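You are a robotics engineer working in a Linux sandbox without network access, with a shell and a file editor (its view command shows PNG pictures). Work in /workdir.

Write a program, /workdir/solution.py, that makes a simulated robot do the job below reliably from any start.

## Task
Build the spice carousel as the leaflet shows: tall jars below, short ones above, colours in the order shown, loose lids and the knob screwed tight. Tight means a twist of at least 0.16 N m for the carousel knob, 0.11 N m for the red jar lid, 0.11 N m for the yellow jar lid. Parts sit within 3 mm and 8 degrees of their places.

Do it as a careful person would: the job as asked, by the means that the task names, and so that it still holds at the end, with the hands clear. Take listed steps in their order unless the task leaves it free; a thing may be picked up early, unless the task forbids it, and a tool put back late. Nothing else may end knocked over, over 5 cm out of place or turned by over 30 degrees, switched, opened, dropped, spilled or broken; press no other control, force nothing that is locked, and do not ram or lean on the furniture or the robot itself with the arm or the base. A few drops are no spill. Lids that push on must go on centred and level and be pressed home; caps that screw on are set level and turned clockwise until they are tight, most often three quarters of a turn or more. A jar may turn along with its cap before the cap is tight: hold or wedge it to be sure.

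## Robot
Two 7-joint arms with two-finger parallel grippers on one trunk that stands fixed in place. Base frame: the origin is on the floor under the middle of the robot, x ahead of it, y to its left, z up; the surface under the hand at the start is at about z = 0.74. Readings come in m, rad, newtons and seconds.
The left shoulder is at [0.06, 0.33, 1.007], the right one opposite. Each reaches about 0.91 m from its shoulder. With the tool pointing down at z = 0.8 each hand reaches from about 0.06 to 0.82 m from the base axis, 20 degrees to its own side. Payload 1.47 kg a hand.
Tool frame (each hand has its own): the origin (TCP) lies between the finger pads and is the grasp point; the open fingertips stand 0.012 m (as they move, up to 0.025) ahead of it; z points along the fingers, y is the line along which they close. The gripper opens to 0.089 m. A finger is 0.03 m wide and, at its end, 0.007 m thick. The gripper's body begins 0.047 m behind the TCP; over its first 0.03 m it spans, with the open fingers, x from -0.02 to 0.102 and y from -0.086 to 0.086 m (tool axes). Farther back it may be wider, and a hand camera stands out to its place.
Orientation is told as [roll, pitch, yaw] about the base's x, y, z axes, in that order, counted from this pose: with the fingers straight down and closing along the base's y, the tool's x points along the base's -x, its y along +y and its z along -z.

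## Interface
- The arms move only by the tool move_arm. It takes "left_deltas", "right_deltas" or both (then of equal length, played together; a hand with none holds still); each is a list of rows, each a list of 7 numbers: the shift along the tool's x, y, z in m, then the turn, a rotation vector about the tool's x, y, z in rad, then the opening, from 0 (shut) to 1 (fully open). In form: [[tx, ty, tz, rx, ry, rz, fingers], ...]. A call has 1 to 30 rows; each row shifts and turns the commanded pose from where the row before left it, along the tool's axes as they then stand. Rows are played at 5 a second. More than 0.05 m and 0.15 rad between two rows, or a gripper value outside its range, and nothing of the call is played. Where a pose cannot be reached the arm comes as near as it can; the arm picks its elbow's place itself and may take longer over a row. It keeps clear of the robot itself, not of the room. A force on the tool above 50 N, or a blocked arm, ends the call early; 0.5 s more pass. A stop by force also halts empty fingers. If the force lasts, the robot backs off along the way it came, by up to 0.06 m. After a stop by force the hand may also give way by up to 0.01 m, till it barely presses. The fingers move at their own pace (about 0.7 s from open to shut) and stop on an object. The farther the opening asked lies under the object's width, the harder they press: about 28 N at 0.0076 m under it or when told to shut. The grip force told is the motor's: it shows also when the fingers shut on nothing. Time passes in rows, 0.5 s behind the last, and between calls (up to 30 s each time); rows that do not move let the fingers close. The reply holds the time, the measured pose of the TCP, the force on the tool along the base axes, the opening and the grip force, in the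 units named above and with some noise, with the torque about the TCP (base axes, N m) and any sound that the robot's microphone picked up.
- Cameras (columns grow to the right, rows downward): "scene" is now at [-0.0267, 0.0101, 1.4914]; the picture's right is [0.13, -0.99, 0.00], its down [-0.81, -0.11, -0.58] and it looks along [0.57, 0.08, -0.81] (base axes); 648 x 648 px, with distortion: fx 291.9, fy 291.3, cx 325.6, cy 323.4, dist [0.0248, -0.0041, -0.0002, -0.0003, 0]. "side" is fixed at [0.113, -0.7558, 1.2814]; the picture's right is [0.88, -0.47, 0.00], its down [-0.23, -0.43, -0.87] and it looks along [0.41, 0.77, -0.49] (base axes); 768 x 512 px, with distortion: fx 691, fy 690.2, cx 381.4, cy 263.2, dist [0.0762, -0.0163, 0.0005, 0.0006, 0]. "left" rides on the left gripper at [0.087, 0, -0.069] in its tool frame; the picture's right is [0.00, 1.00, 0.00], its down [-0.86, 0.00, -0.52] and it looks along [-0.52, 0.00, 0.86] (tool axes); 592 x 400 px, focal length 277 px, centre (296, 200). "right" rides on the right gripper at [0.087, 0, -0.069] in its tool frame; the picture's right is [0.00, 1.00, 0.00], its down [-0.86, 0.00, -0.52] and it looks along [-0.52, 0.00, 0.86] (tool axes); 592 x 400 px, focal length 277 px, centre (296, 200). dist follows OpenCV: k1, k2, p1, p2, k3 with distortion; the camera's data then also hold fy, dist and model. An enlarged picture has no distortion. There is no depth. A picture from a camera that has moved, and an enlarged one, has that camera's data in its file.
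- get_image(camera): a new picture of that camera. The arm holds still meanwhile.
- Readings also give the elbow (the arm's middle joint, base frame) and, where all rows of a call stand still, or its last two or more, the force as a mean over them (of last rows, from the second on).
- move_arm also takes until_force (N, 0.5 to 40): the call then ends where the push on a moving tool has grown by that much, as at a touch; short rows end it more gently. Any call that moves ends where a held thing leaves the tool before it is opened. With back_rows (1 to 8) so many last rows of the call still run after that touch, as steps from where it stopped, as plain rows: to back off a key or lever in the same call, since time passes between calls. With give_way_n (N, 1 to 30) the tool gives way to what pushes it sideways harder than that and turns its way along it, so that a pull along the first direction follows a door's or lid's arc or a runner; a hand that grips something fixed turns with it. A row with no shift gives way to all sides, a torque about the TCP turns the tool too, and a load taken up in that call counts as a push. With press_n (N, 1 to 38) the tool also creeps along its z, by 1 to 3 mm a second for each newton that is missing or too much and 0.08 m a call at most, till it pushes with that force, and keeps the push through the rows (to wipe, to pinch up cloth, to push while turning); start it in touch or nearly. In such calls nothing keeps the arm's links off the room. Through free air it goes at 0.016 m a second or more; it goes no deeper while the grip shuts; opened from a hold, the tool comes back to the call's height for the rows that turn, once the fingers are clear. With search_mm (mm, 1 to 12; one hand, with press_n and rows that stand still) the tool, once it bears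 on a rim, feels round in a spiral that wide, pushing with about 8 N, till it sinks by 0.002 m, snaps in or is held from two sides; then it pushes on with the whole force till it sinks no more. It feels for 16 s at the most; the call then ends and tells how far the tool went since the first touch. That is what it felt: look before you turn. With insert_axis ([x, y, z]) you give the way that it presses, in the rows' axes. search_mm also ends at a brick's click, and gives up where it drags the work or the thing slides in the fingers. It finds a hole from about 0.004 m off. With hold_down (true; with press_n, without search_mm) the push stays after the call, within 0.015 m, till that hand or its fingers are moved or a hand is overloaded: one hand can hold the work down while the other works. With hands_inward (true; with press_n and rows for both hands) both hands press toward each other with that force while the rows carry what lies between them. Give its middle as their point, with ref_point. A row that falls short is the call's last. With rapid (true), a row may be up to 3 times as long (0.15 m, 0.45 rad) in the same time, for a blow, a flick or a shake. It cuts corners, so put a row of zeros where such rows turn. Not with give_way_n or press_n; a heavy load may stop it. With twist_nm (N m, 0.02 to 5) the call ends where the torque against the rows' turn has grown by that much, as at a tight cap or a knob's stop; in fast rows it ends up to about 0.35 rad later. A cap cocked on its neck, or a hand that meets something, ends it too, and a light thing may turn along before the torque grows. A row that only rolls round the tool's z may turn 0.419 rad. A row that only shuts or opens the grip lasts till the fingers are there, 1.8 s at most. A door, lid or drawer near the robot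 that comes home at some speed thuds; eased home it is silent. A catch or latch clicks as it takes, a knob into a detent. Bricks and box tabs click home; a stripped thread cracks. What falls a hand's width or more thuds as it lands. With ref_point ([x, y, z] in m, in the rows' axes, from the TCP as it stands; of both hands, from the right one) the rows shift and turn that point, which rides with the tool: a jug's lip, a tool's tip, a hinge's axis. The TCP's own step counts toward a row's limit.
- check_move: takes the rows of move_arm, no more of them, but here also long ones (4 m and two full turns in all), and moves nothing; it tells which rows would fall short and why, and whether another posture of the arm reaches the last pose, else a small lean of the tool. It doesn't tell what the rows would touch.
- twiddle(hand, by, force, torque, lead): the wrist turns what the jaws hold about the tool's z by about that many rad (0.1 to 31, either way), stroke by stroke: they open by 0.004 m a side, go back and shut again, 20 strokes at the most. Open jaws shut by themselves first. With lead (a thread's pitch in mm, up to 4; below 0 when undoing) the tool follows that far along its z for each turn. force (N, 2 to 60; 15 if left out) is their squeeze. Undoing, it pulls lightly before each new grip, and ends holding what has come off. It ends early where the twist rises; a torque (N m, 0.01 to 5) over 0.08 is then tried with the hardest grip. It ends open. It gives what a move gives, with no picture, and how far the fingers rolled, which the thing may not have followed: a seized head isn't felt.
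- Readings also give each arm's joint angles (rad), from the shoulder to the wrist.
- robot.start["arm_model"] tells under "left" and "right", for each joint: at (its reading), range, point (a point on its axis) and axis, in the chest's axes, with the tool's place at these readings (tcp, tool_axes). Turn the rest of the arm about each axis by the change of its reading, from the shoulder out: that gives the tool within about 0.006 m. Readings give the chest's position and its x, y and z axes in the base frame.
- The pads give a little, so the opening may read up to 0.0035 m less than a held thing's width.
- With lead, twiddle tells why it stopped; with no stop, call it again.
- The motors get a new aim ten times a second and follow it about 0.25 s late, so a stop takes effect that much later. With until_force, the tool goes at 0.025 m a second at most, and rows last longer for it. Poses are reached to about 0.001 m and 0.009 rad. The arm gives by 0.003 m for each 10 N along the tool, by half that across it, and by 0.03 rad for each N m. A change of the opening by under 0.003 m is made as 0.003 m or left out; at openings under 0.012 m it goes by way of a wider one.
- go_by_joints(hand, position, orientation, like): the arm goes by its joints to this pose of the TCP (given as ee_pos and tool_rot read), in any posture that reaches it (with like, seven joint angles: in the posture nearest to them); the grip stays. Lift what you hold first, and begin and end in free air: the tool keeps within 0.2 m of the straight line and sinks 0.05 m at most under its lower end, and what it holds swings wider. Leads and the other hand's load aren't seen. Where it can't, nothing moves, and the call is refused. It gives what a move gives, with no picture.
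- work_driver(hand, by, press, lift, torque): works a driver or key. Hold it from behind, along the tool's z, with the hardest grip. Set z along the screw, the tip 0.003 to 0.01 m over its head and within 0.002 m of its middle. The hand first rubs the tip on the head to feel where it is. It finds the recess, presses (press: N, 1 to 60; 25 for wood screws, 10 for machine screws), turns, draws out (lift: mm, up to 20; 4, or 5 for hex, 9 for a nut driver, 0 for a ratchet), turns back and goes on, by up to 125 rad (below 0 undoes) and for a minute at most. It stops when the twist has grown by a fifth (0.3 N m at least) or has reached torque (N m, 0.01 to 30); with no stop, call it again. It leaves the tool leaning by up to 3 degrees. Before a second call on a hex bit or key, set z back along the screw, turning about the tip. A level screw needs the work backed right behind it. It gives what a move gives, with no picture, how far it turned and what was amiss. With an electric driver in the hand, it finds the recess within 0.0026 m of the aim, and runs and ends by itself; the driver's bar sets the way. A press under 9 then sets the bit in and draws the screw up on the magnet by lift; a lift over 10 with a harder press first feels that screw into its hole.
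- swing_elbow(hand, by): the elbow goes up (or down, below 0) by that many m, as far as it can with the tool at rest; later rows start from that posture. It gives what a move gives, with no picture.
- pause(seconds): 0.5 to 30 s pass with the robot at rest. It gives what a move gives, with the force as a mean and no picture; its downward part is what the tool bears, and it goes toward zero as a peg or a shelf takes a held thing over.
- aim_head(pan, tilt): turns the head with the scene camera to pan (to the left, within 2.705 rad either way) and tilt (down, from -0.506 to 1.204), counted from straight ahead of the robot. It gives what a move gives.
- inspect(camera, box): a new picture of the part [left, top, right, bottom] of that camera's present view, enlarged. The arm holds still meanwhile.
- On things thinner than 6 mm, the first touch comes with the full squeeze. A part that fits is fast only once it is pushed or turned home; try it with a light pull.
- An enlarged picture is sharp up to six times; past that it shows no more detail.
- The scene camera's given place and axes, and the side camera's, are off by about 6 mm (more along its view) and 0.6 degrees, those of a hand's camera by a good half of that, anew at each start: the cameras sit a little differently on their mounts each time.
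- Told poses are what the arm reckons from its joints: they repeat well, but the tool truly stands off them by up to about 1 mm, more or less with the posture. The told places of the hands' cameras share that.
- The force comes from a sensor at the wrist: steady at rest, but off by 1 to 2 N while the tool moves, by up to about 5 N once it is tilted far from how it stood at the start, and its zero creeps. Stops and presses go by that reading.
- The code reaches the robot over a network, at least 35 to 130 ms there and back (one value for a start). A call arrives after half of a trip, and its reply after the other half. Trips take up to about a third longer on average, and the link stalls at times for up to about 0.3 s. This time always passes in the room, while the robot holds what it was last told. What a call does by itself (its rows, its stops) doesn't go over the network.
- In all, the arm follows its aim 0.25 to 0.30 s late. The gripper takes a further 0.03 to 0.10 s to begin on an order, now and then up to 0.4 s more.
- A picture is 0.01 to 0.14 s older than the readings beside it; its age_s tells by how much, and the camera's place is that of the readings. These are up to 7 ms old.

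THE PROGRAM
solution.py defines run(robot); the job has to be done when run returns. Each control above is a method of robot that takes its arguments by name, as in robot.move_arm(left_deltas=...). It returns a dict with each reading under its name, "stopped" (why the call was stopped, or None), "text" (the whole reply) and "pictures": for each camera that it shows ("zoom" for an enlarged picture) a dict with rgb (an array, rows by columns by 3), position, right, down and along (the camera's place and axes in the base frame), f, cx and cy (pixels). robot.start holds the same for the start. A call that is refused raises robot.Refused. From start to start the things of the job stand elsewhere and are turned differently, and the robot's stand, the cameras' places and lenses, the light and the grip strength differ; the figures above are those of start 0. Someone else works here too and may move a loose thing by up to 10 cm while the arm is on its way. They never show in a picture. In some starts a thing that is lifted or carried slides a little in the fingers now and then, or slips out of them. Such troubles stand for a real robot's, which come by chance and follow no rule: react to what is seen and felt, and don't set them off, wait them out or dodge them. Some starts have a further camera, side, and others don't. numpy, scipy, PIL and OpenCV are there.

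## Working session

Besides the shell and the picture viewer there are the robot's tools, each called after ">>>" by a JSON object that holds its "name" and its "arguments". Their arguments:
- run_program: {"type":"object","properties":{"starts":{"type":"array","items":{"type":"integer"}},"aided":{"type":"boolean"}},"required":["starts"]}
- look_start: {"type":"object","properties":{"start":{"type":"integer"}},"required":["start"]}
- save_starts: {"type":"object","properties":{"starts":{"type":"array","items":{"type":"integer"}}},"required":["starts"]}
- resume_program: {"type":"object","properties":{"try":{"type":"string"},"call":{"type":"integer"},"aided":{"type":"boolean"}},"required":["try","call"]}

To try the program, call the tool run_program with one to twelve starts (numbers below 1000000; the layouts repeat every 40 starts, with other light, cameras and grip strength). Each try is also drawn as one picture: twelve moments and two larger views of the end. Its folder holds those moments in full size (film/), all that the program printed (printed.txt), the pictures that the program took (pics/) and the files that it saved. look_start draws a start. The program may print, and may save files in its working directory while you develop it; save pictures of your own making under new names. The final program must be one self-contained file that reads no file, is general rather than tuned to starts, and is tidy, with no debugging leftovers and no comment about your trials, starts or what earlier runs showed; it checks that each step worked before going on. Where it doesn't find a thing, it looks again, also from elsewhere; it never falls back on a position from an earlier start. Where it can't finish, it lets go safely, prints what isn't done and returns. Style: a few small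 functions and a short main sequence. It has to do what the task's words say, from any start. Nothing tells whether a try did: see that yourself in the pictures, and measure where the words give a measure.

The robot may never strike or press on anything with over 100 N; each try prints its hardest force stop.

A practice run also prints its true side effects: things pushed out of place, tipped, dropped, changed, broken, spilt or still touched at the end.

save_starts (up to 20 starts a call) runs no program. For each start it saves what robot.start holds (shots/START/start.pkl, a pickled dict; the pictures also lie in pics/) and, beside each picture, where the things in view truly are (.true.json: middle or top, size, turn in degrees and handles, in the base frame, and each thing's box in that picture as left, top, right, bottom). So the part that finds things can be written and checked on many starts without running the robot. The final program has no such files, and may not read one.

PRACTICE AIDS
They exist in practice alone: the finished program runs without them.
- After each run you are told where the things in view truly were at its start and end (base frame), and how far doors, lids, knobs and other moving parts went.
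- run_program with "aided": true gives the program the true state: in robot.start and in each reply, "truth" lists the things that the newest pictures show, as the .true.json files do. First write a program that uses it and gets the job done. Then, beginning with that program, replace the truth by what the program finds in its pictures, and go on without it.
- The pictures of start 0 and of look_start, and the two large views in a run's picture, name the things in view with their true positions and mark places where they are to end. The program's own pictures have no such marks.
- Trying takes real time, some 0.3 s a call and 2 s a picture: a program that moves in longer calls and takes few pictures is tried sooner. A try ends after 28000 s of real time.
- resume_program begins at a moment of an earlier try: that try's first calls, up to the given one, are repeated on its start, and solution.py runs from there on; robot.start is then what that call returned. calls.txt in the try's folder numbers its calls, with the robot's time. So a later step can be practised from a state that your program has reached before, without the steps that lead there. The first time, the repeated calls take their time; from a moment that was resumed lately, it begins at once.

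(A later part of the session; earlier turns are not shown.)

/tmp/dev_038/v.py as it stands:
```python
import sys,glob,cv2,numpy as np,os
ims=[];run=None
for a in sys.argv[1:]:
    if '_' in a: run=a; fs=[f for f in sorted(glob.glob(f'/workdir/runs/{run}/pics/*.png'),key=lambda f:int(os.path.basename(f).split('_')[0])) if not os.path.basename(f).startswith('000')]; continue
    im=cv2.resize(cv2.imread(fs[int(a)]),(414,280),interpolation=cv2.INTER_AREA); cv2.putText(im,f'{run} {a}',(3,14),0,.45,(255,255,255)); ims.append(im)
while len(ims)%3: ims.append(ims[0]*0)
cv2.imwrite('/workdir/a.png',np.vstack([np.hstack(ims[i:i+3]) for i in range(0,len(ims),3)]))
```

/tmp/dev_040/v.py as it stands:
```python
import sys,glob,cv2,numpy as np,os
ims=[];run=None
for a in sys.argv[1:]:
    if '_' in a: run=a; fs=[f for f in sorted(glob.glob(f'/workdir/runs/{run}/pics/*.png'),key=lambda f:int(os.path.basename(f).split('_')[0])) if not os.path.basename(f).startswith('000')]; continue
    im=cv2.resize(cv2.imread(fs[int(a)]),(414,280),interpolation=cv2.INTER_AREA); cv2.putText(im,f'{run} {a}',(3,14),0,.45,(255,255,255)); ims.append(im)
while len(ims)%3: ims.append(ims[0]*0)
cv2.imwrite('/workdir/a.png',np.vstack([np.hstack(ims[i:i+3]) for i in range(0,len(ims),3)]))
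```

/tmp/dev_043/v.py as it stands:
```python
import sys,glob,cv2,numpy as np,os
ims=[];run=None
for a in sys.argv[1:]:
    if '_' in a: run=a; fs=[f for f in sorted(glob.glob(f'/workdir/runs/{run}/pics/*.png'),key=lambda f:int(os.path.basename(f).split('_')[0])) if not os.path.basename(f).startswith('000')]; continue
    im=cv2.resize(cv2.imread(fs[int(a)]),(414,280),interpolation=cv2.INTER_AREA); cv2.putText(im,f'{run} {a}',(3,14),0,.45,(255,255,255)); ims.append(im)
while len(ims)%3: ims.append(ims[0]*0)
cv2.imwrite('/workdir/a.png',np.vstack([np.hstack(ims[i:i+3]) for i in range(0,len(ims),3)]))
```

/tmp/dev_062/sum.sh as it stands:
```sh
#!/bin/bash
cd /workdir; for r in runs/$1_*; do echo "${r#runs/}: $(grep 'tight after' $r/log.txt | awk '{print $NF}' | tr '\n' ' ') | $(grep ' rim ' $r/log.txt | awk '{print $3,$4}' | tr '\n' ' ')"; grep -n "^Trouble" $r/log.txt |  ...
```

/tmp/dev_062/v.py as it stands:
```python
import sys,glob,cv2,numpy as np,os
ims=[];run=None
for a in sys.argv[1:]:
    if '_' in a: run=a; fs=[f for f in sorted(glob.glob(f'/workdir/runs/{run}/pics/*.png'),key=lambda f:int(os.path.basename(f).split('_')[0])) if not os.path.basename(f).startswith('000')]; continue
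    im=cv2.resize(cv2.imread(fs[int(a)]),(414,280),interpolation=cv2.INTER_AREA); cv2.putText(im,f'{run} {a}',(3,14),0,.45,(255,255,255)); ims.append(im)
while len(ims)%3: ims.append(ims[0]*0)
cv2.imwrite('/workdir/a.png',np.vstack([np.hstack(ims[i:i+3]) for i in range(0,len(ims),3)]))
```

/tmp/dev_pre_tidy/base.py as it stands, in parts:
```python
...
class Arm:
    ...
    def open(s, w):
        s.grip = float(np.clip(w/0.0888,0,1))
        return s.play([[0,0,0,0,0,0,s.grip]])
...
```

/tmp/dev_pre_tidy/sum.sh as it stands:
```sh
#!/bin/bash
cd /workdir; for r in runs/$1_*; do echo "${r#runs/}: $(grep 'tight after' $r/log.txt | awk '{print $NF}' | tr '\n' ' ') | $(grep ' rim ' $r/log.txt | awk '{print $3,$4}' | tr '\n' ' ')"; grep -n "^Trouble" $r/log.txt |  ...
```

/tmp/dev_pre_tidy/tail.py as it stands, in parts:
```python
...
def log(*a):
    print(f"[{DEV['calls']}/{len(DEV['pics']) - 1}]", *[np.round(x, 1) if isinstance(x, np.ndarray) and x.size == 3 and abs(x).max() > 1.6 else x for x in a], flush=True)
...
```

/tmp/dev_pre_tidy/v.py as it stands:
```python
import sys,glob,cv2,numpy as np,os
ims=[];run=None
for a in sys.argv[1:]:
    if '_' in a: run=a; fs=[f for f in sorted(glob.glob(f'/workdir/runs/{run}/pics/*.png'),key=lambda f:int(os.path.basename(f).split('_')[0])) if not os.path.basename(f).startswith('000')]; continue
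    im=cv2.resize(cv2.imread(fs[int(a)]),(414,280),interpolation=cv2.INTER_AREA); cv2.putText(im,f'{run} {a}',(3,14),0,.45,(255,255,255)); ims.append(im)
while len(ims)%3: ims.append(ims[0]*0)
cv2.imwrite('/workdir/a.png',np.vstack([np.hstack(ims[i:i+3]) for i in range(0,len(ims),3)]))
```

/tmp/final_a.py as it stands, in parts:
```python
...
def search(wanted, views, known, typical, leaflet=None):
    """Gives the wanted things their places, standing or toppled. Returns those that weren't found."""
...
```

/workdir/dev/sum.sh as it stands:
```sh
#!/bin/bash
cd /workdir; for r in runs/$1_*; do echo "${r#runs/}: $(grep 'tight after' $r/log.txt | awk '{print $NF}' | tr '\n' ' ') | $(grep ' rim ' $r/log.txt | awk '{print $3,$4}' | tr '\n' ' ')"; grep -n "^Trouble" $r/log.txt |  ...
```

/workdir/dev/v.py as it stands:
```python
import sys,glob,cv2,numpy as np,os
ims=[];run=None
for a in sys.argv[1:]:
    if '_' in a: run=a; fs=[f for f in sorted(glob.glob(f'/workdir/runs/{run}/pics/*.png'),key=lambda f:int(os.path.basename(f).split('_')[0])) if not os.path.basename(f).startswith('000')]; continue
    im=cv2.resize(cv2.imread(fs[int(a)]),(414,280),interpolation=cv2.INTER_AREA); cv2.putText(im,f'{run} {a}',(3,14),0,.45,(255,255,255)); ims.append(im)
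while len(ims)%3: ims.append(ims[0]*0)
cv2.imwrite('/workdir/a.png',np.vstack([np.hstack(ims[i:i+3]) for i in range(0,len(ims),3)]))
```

>>> {"name": "run_program", "arguments": {"starts": [128,129,132,140,141,142,143,144,145,146,147,148]}}

```text
start 128: the program ran to its end; ended at 2157 s after 1402 calls; force stops 0; side effects: none; picture: runs/064_start128/film.png
truly, at the start (base frame, m): carousel foot middle [0.654, -0.012, 0.831], turned -90.0 degrees; glide ring middle [0.437, 0.216, 0.75], turned -53.0 degrees; spacer sleeve middle [0.532, 0.031, 0.781], turned 23.0 degrees; carousel tray middle [0.665, 0.203, 0.761], turned -90.0 degrees; paprika jar middle [0.53, 0.207, 0.787], turned 59.0 degrees; cumin jar middle [0.491, 0.388, 0.787], turned 63.0 degrees; oregano jar middle [0.596, 0.408, 0.788], turned -86.0 degrees; salt jar middle [0.624, 0.344, 0.788], turned -100.0 degrees; pepper jar middle [0.529, 0.278, 0.788], turned 29.0 degrees; garlic jar middle [0.493, 0.137, 0.788], turned 106.0 degrees; carousel tray middle [0.662, -0.227, 0.761], turned -90.0 degrees; chili jar middle [0.522, -0.211, 0.772], turned 95.0 degrees; turmeric jar middle [0.625, -0.38, 0.773], turned -106.0 degrees; coriander jar middle [0.51, -0.048, 0.773], turned -180.0 degrees; thyme jar middle [0.465, -0.393, 0.773], turned 130.0 degrees; cloves jar middle [0.552, -0.374, 0.773], turned -114.0 degrees
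truly, at the end (base frame, m): carousel foot middle [0.655, -0.012, 0.831], turned -91.0 degrees; glide ring middle [0.655, -0.013, 0.768], turned 38.0 degrees; spacer sleeve middle [0.655, -0.012, 0.837], turned -18.0 degrees; carousel tray middle [0.655, -0.012, 0.787], turned 106.0 degrees; paprika jar middle [0.613, 0.028, 0.818], turned -42.0 degrees; cumin jar middle [0.598, -0.029, 0.818], turned 71.0 degrees; oregano jar middle [0.642, -0.069, 0.819], turned 74.0 degrees; salt jar middle [0.698, -0.052, 0.819], turned 45.0 degrees; pepper jar middle [0.71, 0.005, 0.819], turned -157.0 degrees; garlic jar middle [0.669, 0.045, 0.819], turned -50.0 degrees; carousel tray middle [0.654, -0.012, 0.887], turned 167.0 degrees; chili jar middle [0.611, 0.027, 0.903], turned -19.0 degrees; turmeric jar middle [0.6, -0.03, 0.904], turned 126.0 degrees; coriander jar middle [0.643, -0.069, 0.904], turned 55.0 degrees; thyme jar middle [0.697, -0.053, 0.904], turned 33.0 degrees; cloves jar middle [0.71, 0.006, 0.904], turned -163.0 degrees
DONE troubles 0 resurveys 0

start 129: the program ran to its end; ended at 2171 s after 1367 calls; force stops 0; side effects: none; picture: runs/064_start129/film.png
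truly, at the start (base frame, m): carousel foot middle [0.762, -0.021, 0.831], turned -65.0 degrees; glide ring middle [0.62, -0.024, 0.75], turned 82.0 degrees; spacer sleeve middle [0.599, -0.231, 0.781], turned -145.0 degrees; carousel tray middle [0.747, 0.18, 0.761], turned -89.0 degrees; paprika jar middle [0.567, 0.245, 0.787], turned 82.0 degrees; cumin jar middle [0.712, 0.312, 0.787], turned 179.0 degrees; oregano jar middle [0.512, 0.045, 0.788], turned -120.0 degrees; salt jar middle [0.679, 0.379, 0.788], turned -123.0 degrees; pepper jar middle [0.528, 0.122, 0.788], turned 133.0 degrees; garlic jar middle [0.599, 0.374, 0.788], turned 31.0 degrees; carousel tray middle [0.752, -0.25, 0.761], turned -89.0 degrees; chili jar middle [0.602, -0.333, 0.772], turned 108.0 degrees; turmeric jar middle [0.486, -0.431, 0.773], turned -139.0 degrees; coriander jar middle [0.618, -0.133, 0.773], turned 95.0 degrees; thyme jar middle [0.659, -0.46, 0.773], turned 129.0 degrees; cloves jar middle [0.489, -0.276, 0.773], turned -96.0 degrees
truly, at the end (base frame, m): carousel foot middle [0.764, -0.021, 0.831], turned -66.0 degrees; glide ring middle [0.765, -0.021, 0.768], turned 179.0 degrees; spacer sleeve middle [0.764, -0.021, 0.837], turned -102.0 degrees; carousel tray middle [0.764, -0.021, 0.787], turned 151.0 degrees; paprika jar middle [0.707, -0.023, 0.818], turned -42.0 degrees; cumin jar middle [0.736, -0.07, 0.818], turned -128.0 degrees; oregano jar middle [0.795, -0.071, 0.819], turned 130.0 degrees; salt jar middle [0.822, -0.019, 0.819], turned 66.0 degrees; pepper jar middle [0.792, 0.03, 0.819], turned 21.0 degrees; garlic jar middle [0.735, 0.029, 0.819], turned -80.0 degrees; carousel tray middle [0.764, -0.021, 0.887], turned 30.0 degrees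; chili jar middle [0.706, -0.02, 0.903], turned -126.0 degrees; turmeric jar middle [0.736, -0.07, 0.904], turned 13.0 degrees; coriander jar middle [0.794, -0.07, 0.904], turned -165.0 degrees; thyme jar middle [0.823, -0.02, 0.904], turned -58.0 degrees; cloves jar middle [0.793, 0.03, 0.904], turned 15.0 degrees
DONE troubles 3 resurveys 3

start 132: the program ran to its end; ended at 2114 s after 1314 calls; force stops 0; side effects: none; picture: runs/064_start132/film.png
truly, at the start (base frame, m): carousel foot middle [0.694, 0.128, 0.831], turned -90.0 degrees; glide ring middle [0.556, 0.121, 0.75], turned -26.0 degrees; spacer sleeve middle [0.437, 0.163, 0.781], turned -174.0 degrees; carousel tray middle [0.777, 0.338, 0.761], turned -166.0 degrees; paprika jar middle [0.552, 0.402, 0.787], turned -32.0 degrees; cumin jar middle [0.567, 0.284, 0.787], turned -51.0 degrees; oregano jar middle [0.439, 0.525, 0.788], turned 53.0 degrees; salt jar middle [0.646, 0.508, 0.788], turned 34.0 degrees; pepper jar middle [0.438, 0.268, 0.788], turned 169.0 degrees; garlic jar middle [0.486, 0.398, 0.788], turned -84.0 degrees; carousel tray middle [0.703, -0.087, 0.761], turned -90.0 degrees; chili jar middle [0.563, -0.072, 0.772], turned 95.0 degrees; turmeric jar middle [0.489, -0.151, 0.773], turned -158.0 degrees; coriander jar middle [0.455, -0.002, 0.773], turned 22.0 degrees; thyme jar middle [0.595, -0.234, 0.773], turned 144.0 degrees; cloves jar middle [0.478, -0.088, 0.773], turned 87.0 degrees
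truly, at the end (base frame, m): carousel foot middle [0.694, 0.128, 0.831], turned -91.0 degrees; glide ring middle [0.694, 0.127, 0.768], turned -128.0 degrees; spacer sleeve middle [0.693, 0.128, 0.837], turned -153.0 degrees; carousel tray middle [0.694, 0.127, 0.787], turned -27.0 degrees; paprika jar middle [0.636, 0.125, 0.818], turned 37.0 degrees; cumin jar middle [0.666, 0.076, 0.818], turned 15.0 degrees; oregano jar middle [0.726, 0.078, 0.819], turned 161.0 degrees; salt jar middle [0.753, 0.129, 0.819], turned -72.0 degrees; pepper jar middle [0.722, 0.179, 0.819], turned -32.0 degrees; garlic jar middle [0.664, 0.176, 0.819], turned -131.0 degrees; carousel tray middle [0.693, 0.128, 0.887], turned 30.0 degrees; chili jar middle [0.635, 0.128, 0.903], turned -110.0 degrees; turmeric jar middle [0.664, 0.078, 0.904], turned -48.0 degrees; coriander jar middle [0.722, 0.078, 0.904], turned 147.0 degrees; thyme jar middle [0.752, 0.128, 0.904], turned -115.0 degrees; cloves jar middle [0.721, 0.179, 0.904], turned -138.0 degrees
DONE troubles 2 resurveys 3

start 140: the program ran to its end; ended at 1920 s after 1193 calls; force stops 0; side effects: none; picture: runs/064_start140/film.png
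truly, at the start (base frame, m): carousel foot middle [0.665, 0.047, 0.831], turned -90.0 degrees; glide ring middle [0.535, 0.086, 0.75], turned -90.0 degrees; spacer sleeve middle [0.526, -0.011, 0.781], turned -119.0 degrees; carousel tray middle [0.68, 0.314, 0.761], turned 84.0 degrees; paprika jar middle [0.543, 0.215, 0.787], turned 52.0 degrees; cumin jar middle [0.472, 0.133, 0.787], turned 145.0 degrees; oregano jar middle [0.498, 0.337, 0.788], turned 53.0 degrees; salt jar middle [0.52, 0.512, 0.782], turned -151.0 degrees; pepper jar middle [0.409, 0.444, 0.788], turned -27.0 degrees; garlic jar middle [0.417, 0.268, 0.788], turned 101.0 degrees; carousel tray middle [0.677, -0.168, 0.761], turned -90.0 degrees; chili jar middle [0.532, -0.107, 0.772], turned -17.0 degrees; turmeric jar middle [0.431, -0.275, 0.773], turned 43.0 degrees; coriander jar middle [0.636, -0.329, 0.773], turned -173.0 degrees; thyme jar middle [0.535, -0.409, 0.77], turned 85.0 degrees; cloves jar middle [0.457, -0.194, 0.773], turned 132.0 degrees
truly, at the end (base frame, m): carousel foot middle [0.666, 0.047, 0.831], turned -90.0 degrees; glide ring middle [0.666, 0.046, 0.768], turned 159.0 degrees; spacer sleeve middle [0.665, 0.046, 0.837], turned -142.0 degrees; carousel tray middle [0.665, 0.047, 0.787], turned 34.0 degrees; paprika jar middle [0.606, 0.043, 0.818], turned 65.0 degrees; cumin jar middle [0.639, -0.005, 0.818], turned 141.0 degrees; oregano jar middle [0.697, 0.0, 0.819], turned -67.0 degrees; salt jar middle [0.723, 0.051, 0.819], turned 10.0 degrees; pepper jar middle [0.69, 0.099, 0.819], turned -97.0 degrees; garlic jar middle [0.633, 0.094, 0.819], turned 53.0 degrees; carousel tray middle [0.666, 0.047, 0.887], turned -146.0 degrees; chili jar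 middle [0.608, 0.044, 0.903], turned -52.0 degrees; turmeric jar middle [0.642, -0.006, 0.904], turned -2.0 degrees; coriander jar middle [0.697, -0.001, 0.904], turned -177.0 degrees; thyme jar middle [0.724, 0.052, 0.904], turned 112.0 degrees; cloves jar middle [0.691, 0.099, 0.904], turned 100.0 degrees
DONE troubles 0 resurveys 0

start 141: the program ran to its end; ended at 1661 s after 1017 calls; force stops 0; side effects: none; picture: runs/064_start141/film.png
truly, at the start (base frame, m): carousel foot middle [0.64, 0.007, 0.831], turned -92.0 degrees; glide ring middle [0.578, 0.349, 0.75], turned 104.0 degrees; spacer sleeve middle [0.408, 0.032, 0.781], turned -6.0 degrees; carousel tray middle [0.657, 0.222, 0.761], turned -92.0 degrees; paprika jar middle [0.515, 0.167, 0.787], turned -117.0 degrees; cumin jar middle [0.488, 0.411, 0.787], turned 172.0 degrees; oregano jar middle [0.643, 0.356, 0.788], turned -110.0 degrees; salt jar middle [0.428, 0.399, 0.788], turned 88.0 degrees; pepper jar middle [0.411, 0.173, 0.788], turned -48.0 degrees; garlic jar middle [0.393, 0.29, 0.788], turned 121.0 degrees; carousel tray middle [0.643, -0.208, 0.761], turned -92.0 degrees; chili jar middle [0.504, -0.189, 0.772], turned 93.0 degrees; turmeric jar middle [0.56, -0.395, 0.773], turned 163.0 degrees; coriander jar middle [0.402, -0.173, 0.773], turned 42.0 degrees; thyme jar middle [0.464, -0.411, 0.773], turned -15.0 degrees; cloves jar middle [0.378, -0.264, 0.773], turned 128.0 degrees
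truly, at the end (base frame, m): carousel foot middle [0.64, 0.007, 0.831], turned -92.0 degrees; glide ring middle [0.64, 0.007, 0.768], turned 92.0 degrees; spacer sleeve middle [0.64, 0.007, 0.837], turned 3.0 degrees; carousel tray middle [0.64, 0.007, 0.787], turned 109.0 degrees; paprika jar middle [0.585, -0.011, 0.818], turned 176.0 degrees; cumin jar middle [0.628, -0.051, 0.818], turned -45.0 degrees; oregano jar middle [0.685, -0.031, 0.819], turned 54.0 degrees; salt jar middle [0.696, 0.026, 0.819], turned -112.0 degrees; pepper jar middle [0.651, 0.064, 0.819], turned 144.0 degrees; garlic jar middle [0.596, 0.044, 0.819], turned -1.0 degrees; carousel tray middle [0.64, 0.006, 0.887], turned 109.0 degrees; chili jar middle [0.585, -0.013, 0.903], turned -33.0 degrees; turmeric jar middle [0.628, -0.051, 0.904], turned 26.0 degrees; coriander jar middle [0.683, -0.032, 0.904], turned -111.0 degrees; thyme jar middle [0.694, 0.026, 0.904], turned -150.0 degrees; cloves jar middle [0.651, 0.062, 0.904], turned -40.0 degrees
DONE troubles 0 resurveys 0

start 142: the program ran to its end; ended at 1697 s after 1065 calls; force stops 0; side effects: none; picture: runs/064_start142/film.png
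truly, at the start (base frame, m): carousel foot middle [0.643, -0.02, 0.831], turned -5.0 degrees; glide ring middle [0.496, -0.094, 0.75], turned 122.0 degrees; spacer sleeve middle [0.375, -0.135, 0.781], turned 87.0 degrees; carousel tray middle [0.658, 0.186, 0.761], turned 20.0 degrees; paprika jar middle [0.581, 0.341, 0.787], turned 85.0 degrees; cumin jar middle [0.5, 0.22, 0.787], turned 99.0 degrees; oregano jar middle [0.38, 0.042, 0.788], turned -126.0 degrees; salt jar middle [0.395, 0.23, 0.788], turned -131.0 degrees; pepper jar middle [0.482, 0.153, 0.788], turned -9.0 degrees; garlic jar middle [0.404, 0.323, 0.788], turned 102.0 degrees; carousel tray middle [0.657, -0.263, 0.761], turned -87.0 degrees; chili jar middle [0.506, -0.247, 0.772], turned -89.0 degrees; turmeric jar middle [0.416, -0.384, 0.773], turned -81.0 degrees; coriander jar middle [0.512, -0.176, 0.773], turned -114.0 degrees; thyme jar middle [0.602, -0.444, 0.773], turned 1.0 degrees; cloves jar middle [0.444, -0.289, 0.773], turned 175.0 degrees
truly, at the end (base frame, m): carousel foot middle [0.643, -0.021, 0.831], turned -5.0 degrees; glide ring middle [0.643, -0.02, 0.768], turned 133.0 degrees; spacer sleeve middle [0.644, -0.02, 0.837], turned 117.0 degrees; carousel tray middle [0.643, -0.021, 0.787], turned -24.0 degrees; paprika jar middle [0.585, -0.027, 0.818], turned 75.0 degrees; cumin jar middle [0.62, -0.075, 0.818], turned 98.0 degrees; oregano jar middle [0.677, -0.068, 0.819], turned 51.0 degrees; salt jar middle [0.7, -0.016, 0.819], turned 167.0 degrees; pepper jar middle [0.668, 0.032, 0.819], turned -101.0 degrees; garlic jar middle [0.609, 0.025, 0.819], turned 50.0 degrees; carousel tray middle [0.644, -0.021, 0.887], turned 156.0 degrees; chili jar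 middle [0.586, -0.026, 0.903], turned 144.0 degrees; turmeric jar middle [0.621, -0.073, 0.904], turned 149.0 degrees; coriander jar middle [0.679, -0.067, 0.904], turned 109.0 degrees; thyme jar middle [0.702, -0.015, 0.904], turned -47.0 degrees; cloves jar middle [0.667, 0.033, 0.904], turned 54.0 degrees
DONE troubles 0 resurveys 0

start 143: the program ran to its end; ended at 1986 s after 1232 calls; force stops 0; side effects: none; picture: runs/064_start143/film.png
truly, at the start (base frame, m): carousel foot middle [0.801, 0.057, 0.831], turned 153.0 degrees; glide ring middle [0.659, 0.106, 0.75], turned -93.0 degrees; spacer sleeve middle [0.641, -0.24, 0.781], turned 60.0 degrees; carousel tray middle [0.807, 0.274, 0.761], turned -93.0 degrees; paprika jar middle [0.68, 0.384, 0.787], turned 41.0 degrees; cumin jar middle [0.58, 0.407, 0.787], turned -53.0 degrees; oregano jar middle [0.766, 0.41, 0.788], turned -174.0 degrees; salt jar middle [0.717, 0.477, 0.788], turned -73.0 degrees; pepper jar middle [0.573, 0.282, 0.788], turned 38.0 degrees; garlic jar middle [0.679, 0.277, 0.788], turned 49.0 degrees; carousel tray middle [0.779, -0.264, 0.761], turned -103.0 degrees; chili jar middle [0.647, -0.134, 0.772], turned 92.0 degrees; turmeric jar middle [0.56, -0.104, 0.773], turned 81.0 degrees; coriander jar middle [0.553, -0.216, 0.773], turned -97.0 degrees; thyme jar middle [0.639, -0.294, 0.773], turned 92.0 degrees; cloves jar middle [0.601, 0.089, 0.773], turned 84.0 degrees
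truly, at the end (base frame, m): carousel foot middle [0.801, 0.057, 0.831], turned 153.0 degrees; glide ring middle [0.801, 0.057, 0.768], turned 90.0 degrees; spacer sleeve middle [0.801, 0.057, 0.837], turned 72.0 degrees; carousel tray middle [0.801, 0.057, 0.787], turned 41.0 degrees; paprika jar middle [0.744, 0.046, 0.818], turned 14.0 degrees; cumin jar middle [0.783, 0.003, 0.818], turned 70.0 degrees; oregano jar middle [0.84, 0.013, 0.819], turned -50.0 degrees; salt jar middle [0.858, 0.068, 0.819], turned 28.0 degrees; pepper jar middle [0.82, 0.112, 0.819], turned 26.0 degrees; garlic jar middle [0.763, 0.101, 0.819], turned 9.0 degrees; carousel tray middle [0.8, 0.057, 0.887], turned 42.0 degrees; chili jar middle [0.743, 0.044, 0.903], turned -97.0 degrees; turmeric jar middle [0.783, 0.002, 0.904], turned -154.0 degrees; coriander jar middle [0.84, 0.015, 0.904], turned 51.0 degrees; thyme jar middle [0.856, 0.07, 0.904], turned -58.0 degrees; cloves jar middle [0.818, 0.114, 0.904], turned -152.0 degrees
DONE troubles 0 resurveys 1

start 144: the program ran to its end; ended at 1834 s after 1171 calls; force stops 0; side effects: none; picture: runs/064_start144/film.png
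truly, at the start (base frame, m): carousel foot middle [0.735, 0.112, 0.831], turned -90.0 degrees; glide ring middle [0.593, 0.231, 0.75], turned -113.0 degrees; spacer sleeve middle [0.829, -0.082, 0.781], turned -81.0 degrees; carousel tray middle [0.746, 0.315, 0.761], turned -177.0 degrees; paprika jar middle [0.614, 0.367, 0.787], turned 163.0 degrees; cumin jar middle [0.526, 0.095, 0.787], turned 72.0 degrees; oregano jar middle [0.667, 0.449, 0.788], turned 84.0 degrees; salt jar middle [0.546, 0.527, 0.788], turned 89.0 degrees; pepper jar middle [0.644, 0.619, 0.761], turned 176.0 degrees; garlic jar middle [0.533, 0.363, 0.788], turned -30.0 degrees; carousel tray middle [0.759, -0.22, 0.761], turned -171.0 degrees; chili jar middle [0.607, -0.089, 0.772], turned 95.0 degrees; turmeric jar middle [0.488, -0.235, 0.773], turned 113.0 degrees; coriander jar middle [0.544, 0.022, 0.773], turned -133.0 degrees; thyme jar middle [0.619, -0.295, 0.773], turned 56.0 degrees; cloves jar middle [0.485, -0.132, 0.773], turned -136.0 degrees
truly, at the end (base frame, m): carousel foot middle [0.66, 0.142, 0.831], turned -89.0 degrees; glide ring middle [0.66, 0.143, 0.768], turned -172.0 degrees; spacer sleeve middle [0.66, 0.143, 0.837], turned -77.0 degrees; carousel tray middle [0.66, 0.142, 0.787], turned 106.0 degrees; paprika jar middle [0.605, 0.127, 0.818], turned 168.0 degrees; cumin jar middle [0.645, 0.086, 0.818], turned 19.0 degrees; oregano jar middle [0.703, 0.103, 0.819], turned -130.0 degrees; salt jar middle [0.716, 0.159, 0.819], turned -23.0 degrees; pepper jar middle [0.674, 0.199, 0.819], turned 170.0 degrees; garlic jar middle [0.62, 0.184, 0.819], turned -128.0 degrees; carousel tray middle [0.659, 0.142, 0.887], turned 106.0 degrees; chili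 jar middle [0.603, 0.128, 0.903], turned -4.0 degrees; turmeric jar middle [0.646, 0.086, 0.904], turned 19.0 degrees; coriander jar middle [0.699, 0.101, 0.904], turned 137.0 degrees; thyme jar middle [0.716, 0.159, 0.904], turned 7.0 degrees; cloves jar middle [0.672, 0.199, 0.904], turned 118.0 degrees
DONE troubles 2 resurveys 2

start 145: the program ran to its end; ended at 1629 s after 1029 calls; force stops 0; side effects: none; picture: runs/064_start145/film.png
truly, at the start (base frame, m): carousel foot middle [0.696, -0.076, 0.831], turned -92.0 degrees; glide ring middle [0.706, 0.256, 0.75], turned 178.0 degrees; spacer sleeve middle [0.519, -0.144, 0.781], turned 150.0 degrees; carousel tray middle [0.711, 0.139, 0.761], turned -92.0 degrees; paprika jar middle [0.581, 0.178, 0.787], turned 58.0 degrees; cumin jar middle [0.439, -0.107, 0.787], turned 172.0 degrees; oregano jar middle [0.486, 0.32, 0.788], turned 21.0 degrees; salt jar middle [0.625, 0.324, 0.788], turned 12.0 degrees; pepper jar middle [0.482, 0.042, 0.788], turned 123.0 degrees; garlic jar middle [0.495, 0.113, 0.788], turned -6.0 degrees; carousel tray middle [0.7, -0.291, 0.761], turned -92.0 degrees; chili jar middle [0.631, -0.466, 0.772], turned -80.0 degrees; turmeric jar middle [0.47, -0.412, 0.773], turned -88.0 degrees; coriander jar middle [0.523, -0.266, 0.773], turned 22.0 degrees; thyme jar middle [0.555, -0.456, 0.773], turned 70.0 degrees; cloves jar middle [0.442, -0.286, 0.773], turned -145.0 degrees
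truly, at the end (base frame, m): carousel foot middle [0.695, -0.077, 0.831], turned -92.0 degrees; glide ring middle [0.695, -0.077, 0.768], turned 27.0 degrees; spacer sleeve middle [0.694, -0.077, 0.837], turned 122.0 degrees; carousel tray middle [0.695, -0.077, 0.787], turned 117.0 degrees; paprika jar middle [0.647, -0.046, 0.818], turned 40.0 degrees; cumin jar middle [0.644, -0.103, 0.818], turned 50.0 degrees; oregano jar middle [0.691, -0.135, 0.819], turned -171.0 degrees; salt jar middle [0.743, -0.109, 0.819], turned 166.0 degrees; pepper jar middle [0.746, -0.051, 0.819], turned -37.0 degrees; garlic jar middle [0.698, -0.02, 0.819], turned -154.0 degrees; carousel tray middle [0.695, -0.076, 0.887], turned 117.0 degrees; chili jar middle [0.646, -0.045, 0.903], turned 137.0 degrees; turmeric jar middle [0.642, -0.102, 0.904], turned 118.0 degrees; coriander jar middle [0.691, -0.134, 0.904], turned -139.0 degrees; thyme jar middle [0.744, -0.107, 0.904], turned -13.0 degrees; cloves jar middle [0.746, -0.049, 0.904], turned 70.0 degrees
DONE troubles 0 resurveys 0

start 146: the program ran to its end; ended at 1888 s after 1255 calls; force stops 0; side effects: none; picture: runs/064_start146/film.png
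truly, at the start (base frame, m): carousel foot middle [0.747, -0.101, 0.831], turned -90.0 degrees; glide ring middle [0.519, 0.044, 0.75], turned -70.0 degrees; spacer sleeve middle [0.627, -0.352, 0.781], turned -160.0 degrees; carousel tray middle [0.806, 0.131, 0.761], turned 157.0 degrees; paprika jar middle [0.625, 0.042, 0.787], turned 18.0 degrees; cumin jar middle [0.491, 0.236, 0.787], turned 128.0 degrees; oregano jar middle [0.555, 0.268, 0.788], turned 92.0 degrees; salt jar middle [0.658, 0.317, 0.788], turned 70.0 degrees; pepper jar middle [0.492, -0.235, 0.788], turned -93.0 degrees; garlic jar middle [0.571, 0.13, 0.788], turned -112.0 degrees; carousel tray middle [0.755, -0.316, 0.761], turned -90.0 degrees; chili jar middle [0.581, -0.259, 0.772], turned 114.0 degrees; turmeric jar middle [0.517, -0.439, 0.773], turned 177.0 degrees; coriander jar middle [0.606, -0.187, 0.773], turned -97.0 degrees; thyme jar middle [0.517, -0.504, 0.773], turned -109.0 degrees; cloves jar middle [0.71, -0.458, 0.773], turned 102.0 degrees
truly, at the end (base frame, m): carousel foot middle [0.747, -0.101, 0.831], turned -90.0 degrees; glide ring middle [0.747, -0.101, 0.768], turned 35.0 degrees; spacer sleeve middle [0.747, -0.101, 0.837], turned -149.0 degrees; carousel tray middle [0.747, -0.101, 0.787], turned -29.0 degrees; paprika jar middle [0.69, -0.102, 0.818], turned 14.0 degrees; cumin jar middle [0.72, -0.153, 0.818], turned -176.0 degrees; oregano jar middle [0.778, -0.15, 0.819], turned -109.0 degrees; salt jar middle [0.806, -0.1, 0.819], turned -116.0 degrees; pepper jar middle [0.776, -0.051, 0.819], turned 66.0 degrees; garlic jar middle [0.717, -0.051, 0.819], turned 77.0 degrees; carousel tray middle [0.748, -0.101, 0.887], turned -28.0 degrees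; chili jar middle [0.69, -0.102, 0.903], turned -147.0 degrees; turmeric jar middle [0.722, -0.152, 0.904], turned -105.0 degrees; coriander jar middle [0.78, -0.15, 0.904], turned 4.0 degrees; thyme jar middle [0.806, -0.098, 0.904], turned -41.0 degrees; cloves jar middle [0.776, -0.049, 0.904], turned -7.0 degrees
DONE troubles 0 resurveys 1

start 147: the program ran to its end; ended at 1685 s after 999 calls; force stops 0; side effects: none; picture: runs/064_start147/film.png
truly, at the start (base frame, m): carousel foot middle [0.784, -0.018, 0.831], turned -70.0 degrees; glide ring middle [0.511, 0.237, 0.75], turned 53.0 degrees; spacer sleeve middle [0.619, -0.033, 0.781], turned -1.0 degrees; carousel tray middle [0.831, 0.274, 0.761], turned 98.0 degrees; paprika jar middle [0.545, 0.424, 0.787], turned 164.0 degrees; cumin jar middle [0.582, 0.25, 0.787], turned 100.0 degrees; oregano jar middle [0.609, 0.334, 0.788], turned 17.0 degrees; salt jar middle [0.681, 0.354, 0.788], turned 4.0 degrees; pepper jar middle [0.618, 0.085, 0.788], turned -140.0 degrees; garlic jar middle [0.652, 0.266, 0.788], turned 35.0 degrees; carousel tray middle [0.777, -0.221, 0.761], turned -89.0 degrees; chili jar middle [0.529, -0.014, 0.772], turned -23.0 degrees; turmeric jar middle [0.587, -0.378, 0.773], turned -95.0 degrees; coriander jar middle [0.619, -0.133, 0.773], turned 104.0 degrees; thyme jar middle [0.684, -0.396, 0.773], turned 111.0 degrees; cloves jar middle [0.557, -0.248, 0.773], turned 133.0 degrees
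truly, at the end (base frame, m): carousel foot middle [0.784, -0.018, 0.831], turned -70.0 degrees; glide ring middle [0.785, -0.018, 0.768], turned 129.0 degrees; spacer sleeve middle [0.784, -0.018, 0.837], turned 5.0 degrees; carousel tray middle [0.785, -0.018, 0.787], turned -56.0 degrees; paprika jar middle [0.736, -0.051, 0.818], turned -173.0 degrees; cumin jar middle [0.788, -0.076, 0.818], turned -176.0 degrees; oregano jar middle [0.837, -0.042, 0.819], turned -144.0 degrees; salt jar middle [0.833, 0.014, 0.819], turned -150.0 degrees; pepper jar middle [0.781, 0.04, 0.819], turned 62.0 degrees; garlic jar middle [0.732, 0.008, 0.819], turned -133.0 degrees; carousel tray middle [0.785, -0.018, 0.887], turned -71.0 degrees; chili jar middle [0.828, -0.055, 0.903], turned -38.0 degrees; turmeric jar middle [0.587, -0.378, 0.773], turned -95.0 degrees; coriander jar middle [0.797, 0.039, 0.904], turned 99.0 degrees; thyme jar middle [0.801, 0.258, 0.767], turned -180.0 degrees; cloves jar middle [0.745, 0.009, 0.905], turned -154.0 degrees
FAILED 20 short jars troubles 4 resurveys 3

start 148: the program ran to its end; ended at 1897 s after 1230 calls; force stops 0; side effects: none; picture: runs/064_start148/film.png
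truly, at the start (base frame, m): carousel foot middle [0.774, -0.008, 0.831], turned -90.0 degrees; glide ring middle [0.644, 0.032, 0.75], turned -90.0 degrees; spacer sleeve middle [0.625, 0.092, 0.781], turned -157.0 degrees; carousel tray middle [0.855, 0.205, 0.761], turned 130.0 degrees; paprika jar middle [0.639, 0.339, 0.787], turned 95.0 degrees; cumin jar middle [0.651, 0.15, 0.787], turned -161.0 degrees; oregano jar middle [0.562, 0.37, 0.788], turned 20.0 degrees; salt jar middle [0.739, 0.388, 0.788], turned 20.0 degrees; pepper jar middle [0.54, 0.145, 0.788], turned -132.0 degrees; garlic jar middle [0.529, 0.242, 0.788], turned -170.0 degrees; carousel tray middle [0.785, -0.222, 0.761], turned -90.0 degrees; chili jar middle [0.577, -0.311, 0.772], turned -178.0 degrees; turmeric jar middle [0.573, -0.245, 0.773], turned -160.0 degrees; coriander jar middle [0.53, -0.153, 0.773], turned 117.0 degrees; thyme jar middle [0.677, -0.398, 0.773], turned -35.0 degrees; cloves jar middle [0.657, -0.285, 0.773], turned 118.0 degrees
truly, at the end (base frame, m): carousel foot middle [0.775, -0.008, 0.831], turned -90.0 degrees; glide ring middle [0.775, -0.007, 0.768], turned -151.0 degrees; spacer sleeve middle [0.775, -0.008, 0.837], turned -143.0 degrees; carousel tray middle [0.775, -0.008, 0.787], turned -58.0 degrees; paprika jar middle [0.725, -0.039, 0.818], turned -137.0 degrees; cumin jar middle [0.777, -0.067, 0.818], turned -32.0 degrees; oregano jar middle [0.826, -0.035, 0.819], turned 166.0 degrees; salt jar middle [0.825, 0.022, 0.819], turned -153.0 degrees; pepper jar middle [0.774, 0.05, 0.819], turned 19.0 degrees; garlic jar middle [0.724, 0.018, 0.819], turned 172.0 degrees; carousel tray middle [0.775, -0.008, 0.887], turned 2.0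 degrees; chili jar middle [0.727, -0.039, 0.903], turned -63.0 degrees; turmeric jar middle [0.778, -0.065, 0.904], turned -76.0 degrees; coriander jar middle [0.826, -0.034, 0.904], turned -173.0 degrees; thyme jar middle [0.825, 0.022, 0.904], turned 61.0 degrees; cloves jar middle [0.774, 0.051, 0.904], turned -166.0 degrees
DONE troubles 1 resurveys 1
```

```bash
cd /workdir; cat /tmp/cov1.txt; dev/sum.sh 064; grep -n "^== 19" runs/064_start147/log.txt; sed -n '/^== 19/,$p' runs/064_start147/log.txt | cut -c1-190 | head -90
```

```text
tall 12 / 12 max time 8.1 Counter({4: 3, 10: 2, 16: 2, 15: 2, 6: 1, 9: 1, 14: 1})
sleeve 11 / 12 max time 186.5 Counter({5: 3, 8: 3, 10: 2, 9: 2, 7: 1})
    (0, False, 0.47, 1.23, 0.001, 0.64, [], 186.5)
short 12 / 12 max time 106.5 Counter({4: 5, 15: 3, 14: 3, 16: 1})
lid 10 / 12 max time 172.0 Counter({6: 10})
    (1, False, 0.04, -0.35, 0.001, 0.66, [], 172.0)
    (5, False, 1.04, -2.24, 0.001, 0.67, [], 72.7)
knob 11 / 12 max time 92.6 Counter({8: 3, 6: 2, 5: 1})
    (0, False, 0.47, 1.23, 0.001, 0.64, [], 92.6)
064_start128: 6.34 6.42 6.32 37.37  | False -4.4 
064_start129: 6.33 6.3 6.3 37.59  | False -5.4 
13:Trouble:  in row 2 (left hand): the held thing left the tool; 
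142:Trouble: the right hand closed to 0.0000 m, not on something 0.0250 m wide
151:Trouble:  in row 3 (right hand): the held thing left the tool; 
064_start132: 6.32 6.31 6.33 37.4  | False -3.7 
33:Trouble:  in row 8 (left hand): the held thing left the tool; 
86:Trouble:  in row 8 (left hand): the held thing left the tool; 
064_start140: 6.34 6.33 6.32 37.35  | False -4.5 
064_start141: 6.33 6.49 6.38 37.38  | False -5.3 
064_start142: 6.33 6.35 6.43 37.28  | False -2.8 
064_start143: 6.33 6.34 6.34 37.24  | False -2.8 
064_start144: 6.33 6.32 6.33 37.31  | False -3.7 
3:Trouble: the wood foot isn't where it should be
33:Trouble:  in row 2 (left hand): the held thing left the tool; 
064_start145: 6.34 6.32 6.34 37.85  | False -4.0 
064_start146: 6.3 6.33 6.3 37.13  | False -5.9 
064_start147: 6.34 6.3  | 
174:Trouble:  in row 5 (right hand): the held thing left the tool; 
185:Trouble: can't find the black short jar
192:Trouble: can't find the black short jar
199:Trouble: can't find the black short jar
064_start148: 6.31 6.32 6.35 37.12  | False -5.0 
77:Trouble: the right hand closed to 0.0000 m, not on something 0.0430 m wide
160:== 19 short jars call 660 clock 963.2 real 894
== 19 short jars call 660 clock 963.2 real 894
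[660/80] costs white 0.63 yellow inf blue 0.65
[660/80] take white short jar [ 0.7677 -0.3656  0.773 ] right hold 1 head 0.26 1.19 cost 0.0 0.33
[678/82]    in hand 0.99 [0.  0.4 0.7] 0.0423
[678/82]    refit wood tray 1.09 [ 0.1 -0.7] -1.4 [ 0.7841 -0.0174  0.872 ] [-0.014  0.004] -0.652
[683/82]    lowered False [ 0.0246 -0.3236 -0.8275] [-0.4 -0.1  0.7]
[687/83]    refit wood tray 1.08 [-0.5 -0.1] -1.5 [ 0.7836 -0.0174  0.872 ] [-0.015 -0.008] -0.646
[687/83]    refit white short jar 1.21 [ 0.1 -0.2] -0.7 [ 0.7765 -0.0752  0.8764] [-0.011 -0.004] -0.646
== 20 short jars call 687 clock 997.3 real 917
[687/83] costs yellow inf blue 0.61
[687/83] take blue short jar [ 0.6838 -0.3962  0.773 ] right hold 1 head 0.26 1.45 cost 0.01 0.33
[702/85]    in hand 0.79 [  1.1  -0.5 -23.3] 0.042
[702/85]    refit wood tray 0.8 [1.2 0.1] -0.7 [ 0.7848 -0.0173  0.872 ] [-0.041 -0.001] -0.662
   ! 703 right ['heard: thud']
Trouble: the right arm was stopped: stopped in row 5 (right hand): the held thing left the tool; the commanded pose is now the measured one
   ! 705 right ['(row 2: the arm is stretched; short by 0.021 m and 0.0 rad)']
[708/85] resurvey
[732/97]    refit wood tray 0.53 [ 0.5 -0.5] 0.1 [ 0.7852 -0.0178  0.872 ] [-0.055  0.014] -0.674
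[743/99]    refit wood tray 0.6 [-1.4 -0.2] -0.0 [ 0.7838 -0.018   0.872 ] [-0.021  0.025] -0.705
[743/99]    shows? black short jar 0.66 wood
[743/99]    shows? green short jar 0.73 green
[743/99]    confirm blue short jar 0.46 [-0.7864  0.0144 -0.062 ] 0.058 black
[743/99]    confirm black short jar 0.51 [-1.5 -2.3 -3.2] 0.032 wood
[769/111]    confirm black short jar 0.51 [-1.1612 -1.1103 -1.0779] 0.044 wood
[797/123]    confirm black short jar 0.5 [-1.0985 -1.0246 -1.0672] 0.045 wood
Trouble: can't find the black short jar
[805/123] resurvey
[829/135]    refit wood tray 0.73 [ 0.8 -0.3] 0.4 [ 0.7846 -0.0183  0.872 ] [-0.01   0.019] -0.719
[840/137]    refit wood tray 0.79 [-0.7  0.5] -0.7 [ 0.7839 -0.0178  0.872 ] [0.009 0.005] -0.725
[840/137]    confirm black short jar 0.52 [-1.2 -1.  -2.1] 0.044 wood
[866/149]    confirm black short jar 0.59 [-1.2661 -0.9415 -0.8955] 0.053 wood
[894/161]    confirm black short jar 0.55 [-1.2015 -0.8815 -0.9671] 0.047 wood
Trouble: can't find the black short jar
[902/161] resurvey
[926/173]    refit wood tray 0.72 [ 0.3 -0.1] 0.8 [ 0.7843 -0.0179  0.872 ] [0.007 0.002] -0.724
[937/175]    refit wood tray 0.79 [-0.4  0.1] -0.6 [ 0.7839 -0.0178  0.872 ] [0.01  0.003] -0.725
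[937/175]    confirm black short jar 0.53 [-1.4 -1.1 -1.8] 0.035 wood
[963/187]    confirm black short jar 0.59 [-1.4264 -1.0214 -1.125 ] 0.043 wood
[991/199]    confirm black short jar 0.57 [-1.3811 -0.8807 -0.9666] 0.042 wood
Trouble: can't find the black short jar
FAILED 20 short jars troubles 4 resurveys 3
```

```bash
cd /workdir/dev; python3 v.py 064_start147 83 84 85 98 99 96 97 92 93
```

```text
(no output)
```

View /workdir/a.png

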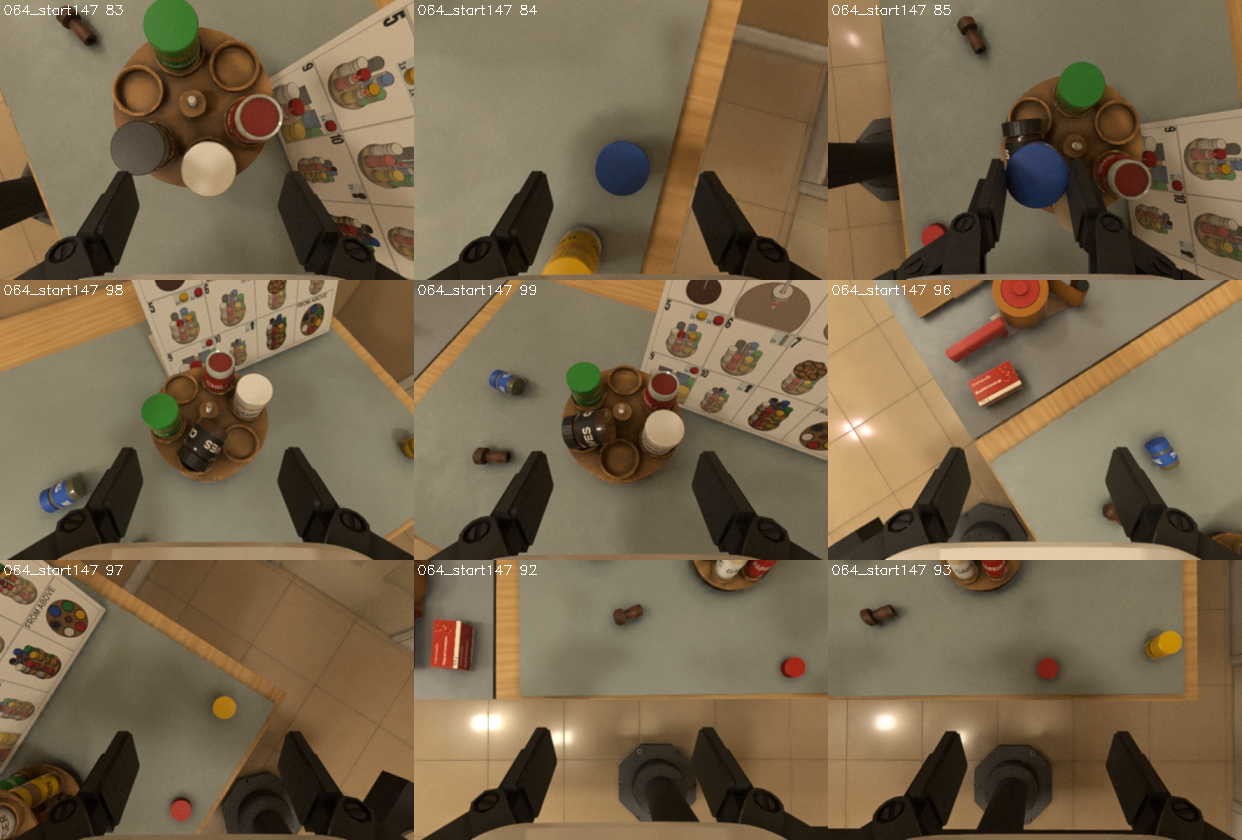

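```bash
cd /workdir/runs; python3 - <<'EOF'
import glob,re,collections
rows=[]
for f in sorted(glob.glob('0[3-6]*_start*/log.txt')):
    if int(f[:3])<39: continue
    what=None
    for l in open(f):
        m=re.search(r'take (\w+) ([a-z ]+?) \[',l)
        if m: what=m.group(2); n=0
        m=re.search(r'in hand ([\d.]+) \[(.*?)\]',l)
        if m and what:
            v=[float(x) for x in m.group(2).split()]; n+=1
            if n==1: rows.append((what.replace('open ',''),float(m.group(1)),v,f))
by=collections.defaultdict(list)
for w,s,v,f in rows: by[w].append((s,v,f))
for w,r in by.items():
    print(w,len(r),'slides',sorted(round(-v[2]) for s,v,f in r if v[2]<-3.5),'low share',sorted(s for s,v,f in r if s<0.55)[:10])
print([(round(s,2),v,f[:12]) for s,v,f in by['sleeve'] if abs(v[2])>2 or s<.7])
EOF
grep -A4 "take white sleeve" 064_start128/log.txt
```

```text
ring 84 slides [4] low share []
tray 165 slides [4, 5, 6, 7, 8] low share []
tall jar 551 slides [4, 4, 5, 5, 5, 5, 6, 8, 8, 8, 10, 10, 16] low share []
lid 245 slides [4] low share [0.51]
sleeve 81 slides [] low share []
short jar 514 slides [4, 4, 6, 6, 7, 7, 7, 8, 8, 8, 8, 8, 8, 8, 9, 9, 10, 10, 10, 15, 23, 23] low share []
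knob 107 slides [4] low share []
[(1.1, [-0.2, -0.6, 3.8], '039_start14/'), (0.7, [-0.3, -0.5, 2.6], '039_start27/'), (1.07, [0.8, 1.1, 2.1], '039_start9/l'), (0.72, [0.2, -0.2, 2.7], '040_start45/'), (1.03, [-0.7, 0.3, 2.1], '040_start46/'), (1.09, [0.8, 0.4, 2.5], '040_start48/'), (1.04, [0.8, 1.2, 2.2], '043_start49/'), (1.1, [-0.3, 0.2, 2.4], '043_start58/'), (1.08, [0.6, -0.1, 4.1], '043_start63/'), (0.74, [-0.4, 0.0, 2.5], '043_start95/'), (0.68, [0.0, 0.1, 1.0], '044_start100'), (1.13, [0.1, 0.1, 3.3], '044_start102'), (1.11, [-0.0, -0.4, 2.8], '046_start107'), (0.79, [0.4, -0.1, 2.4], '046_start114'), (0.66, [-0.1, -0.4, 1.4], '046_start117'), (0.71, [-0.1, 0.6, 2.4], '062_start118'), (0.67, [-0.2, -0.1, 1.5], '062_start120'), (1.08, [-0.4, 1.0, 2.4], '062_start122'), (0.96, [0.6, -0.8, 4.3], '062_start123'), (1.12, [-0.6, 0.3, 3.6], '062_start124'), (1.04, [-0.5, -0.6, 2.1], '062_start125'), (0.74, [1.4, 0.9, 2.3], '062_start127'), (1.04, [1.0, 0.5, 2.3], '064_start129'), (0.76, [-0.4, -0.3, 2.1], '064_start132'), (0.65, [0.5, -0.7, 1.7], '064_start143'), (0.84, [-0.6, 0.4, 2.2], '064_start144'), (0.72, [0.1, -0.4, 3.4], '064_start145'), (1.16, [0.7, 0.0, 3.4], '064_start146')]
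[512/64] take white sleeve [0.5318 0.0313 0.781 ] right hold 1 head 0.79 0.52 cost 0.0 0.0
[514/64]    swung right [ 1.7 -0.2 -1.1  2.5  0.1 -0.2 -0.3] [ 0.6 -0.1  0.   2.5  0.  -0.2 -0.1] [-1.  1.  0.]
[529/66]    in hand 1.12 [1.1 1.3 1.6] 0.0213
[534/66]    lowered True [-1.6 -1.1  8.4] [-3.9 -2.   0.2]
[535/66]    lowered False [-0.3923  0.4478  0.2994] [-6.7 -3.1  2.2]
```

```bash
cd /workdir/runs; python3 - <<'EOF'
import glob,re,collections,numpy as np
out=[]
for f in sorted(glob.glob('0[3-6]*_start*/log.txt')):
    if int(f[:3])<38: continue
    L=open(f).read().split('\n')
    for i,l in enumerate(L):
        m=re.search(r'take white sleeve \[(.*?)\] (\w+) hold (\d) head (\S+) (\S+)',l)
        if m and any(x.startswith('== ') and 'sleeve' in x for x in [y for y in L[:i] if y.startswith('== ')][-1:]):
            low=[];ih=[];rf=[]
            for k in L[i+1:i+25]:
                if k.startswith('==') or ' take ' in k: break
                q=re.search(r'lowered (\w+) \[(.*?)\] \[(.*?)\]',k)
                if q: low.append((q.group(1),np.array(q.group(2).split(),float),np.array(q.group(3).split(),float)))
                q=re.search(r'in hand \S+ \[(.*?)\]',k)
                if q: ih.append(np.array(q.group(1).split(),float))
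            if low: out.append((f[:12],m.group(2),int(m.group(3)),float(m.group(4)),float(m.group(5)),ih,low))
print(len(out))
for o in out:
    if len(o[6])>1 or abs(o[6][-1][2][:2]).max()>4.5: print(o[:5],[x.round(1).tolist() for x in o[5]],[(round(x[1][2]),x[2].tolist()) for x in o[6]])
A=np.array([np.r_[o[5][0][:2],o[6][-1][2][:2]] for o in out]); print(np.corrcoef(A.T).round(2)); print(A.mean(0),A.std(0))
EOF
```

```text
93
('038_start28/', 'left', 0, -0.26, -0.26) [[0.9, -0.8, 2.2]] [(0, [-2.4, 5.1, 1.6])]
('043_start63/', 'left', 1, -0.79, -0.26) [[0.6, -0.1, 4.1]] [(39, [-3.5, -0.2, -1.4]), (0, [-8.3, 1.6, 2.0])]
('046_start113', 'right', 1, 0.79, 0.52) [[-0.9, -1.1, 0.6]] [(115, [-1.6, -0.4, -0.2]), (1, [-1.3, 3.2, 0.9])]
('062_start123', 'left', 1, -0.26, -0.52) [[0.6, -0.8, 4.3]] [(113, [0.6, -1.3, -0.4]), (-1, [1.3, -1.8, 0.9])]
('064_start128', 'right', 1, 0.79, 0.52) [[1.1, 1.3, 1.6]] [(8, [-3.9, -2.0, 0.2]), (0, [-6.7, -3.1, 2.2])]
[[ 1.    0.14 -0.34 -0.18]
 [ 0.14  1.   -0.3  -0.22]
 [-0.34 -0.3   1.   -0.05]
 [-0.18 -0.22 -0.05  1.  ]]
[ 0.09354839 -0.01290323 -0.51290323  0.01935484] [0.51531522 0.520179   1.78682308 1.4020153 ]
```

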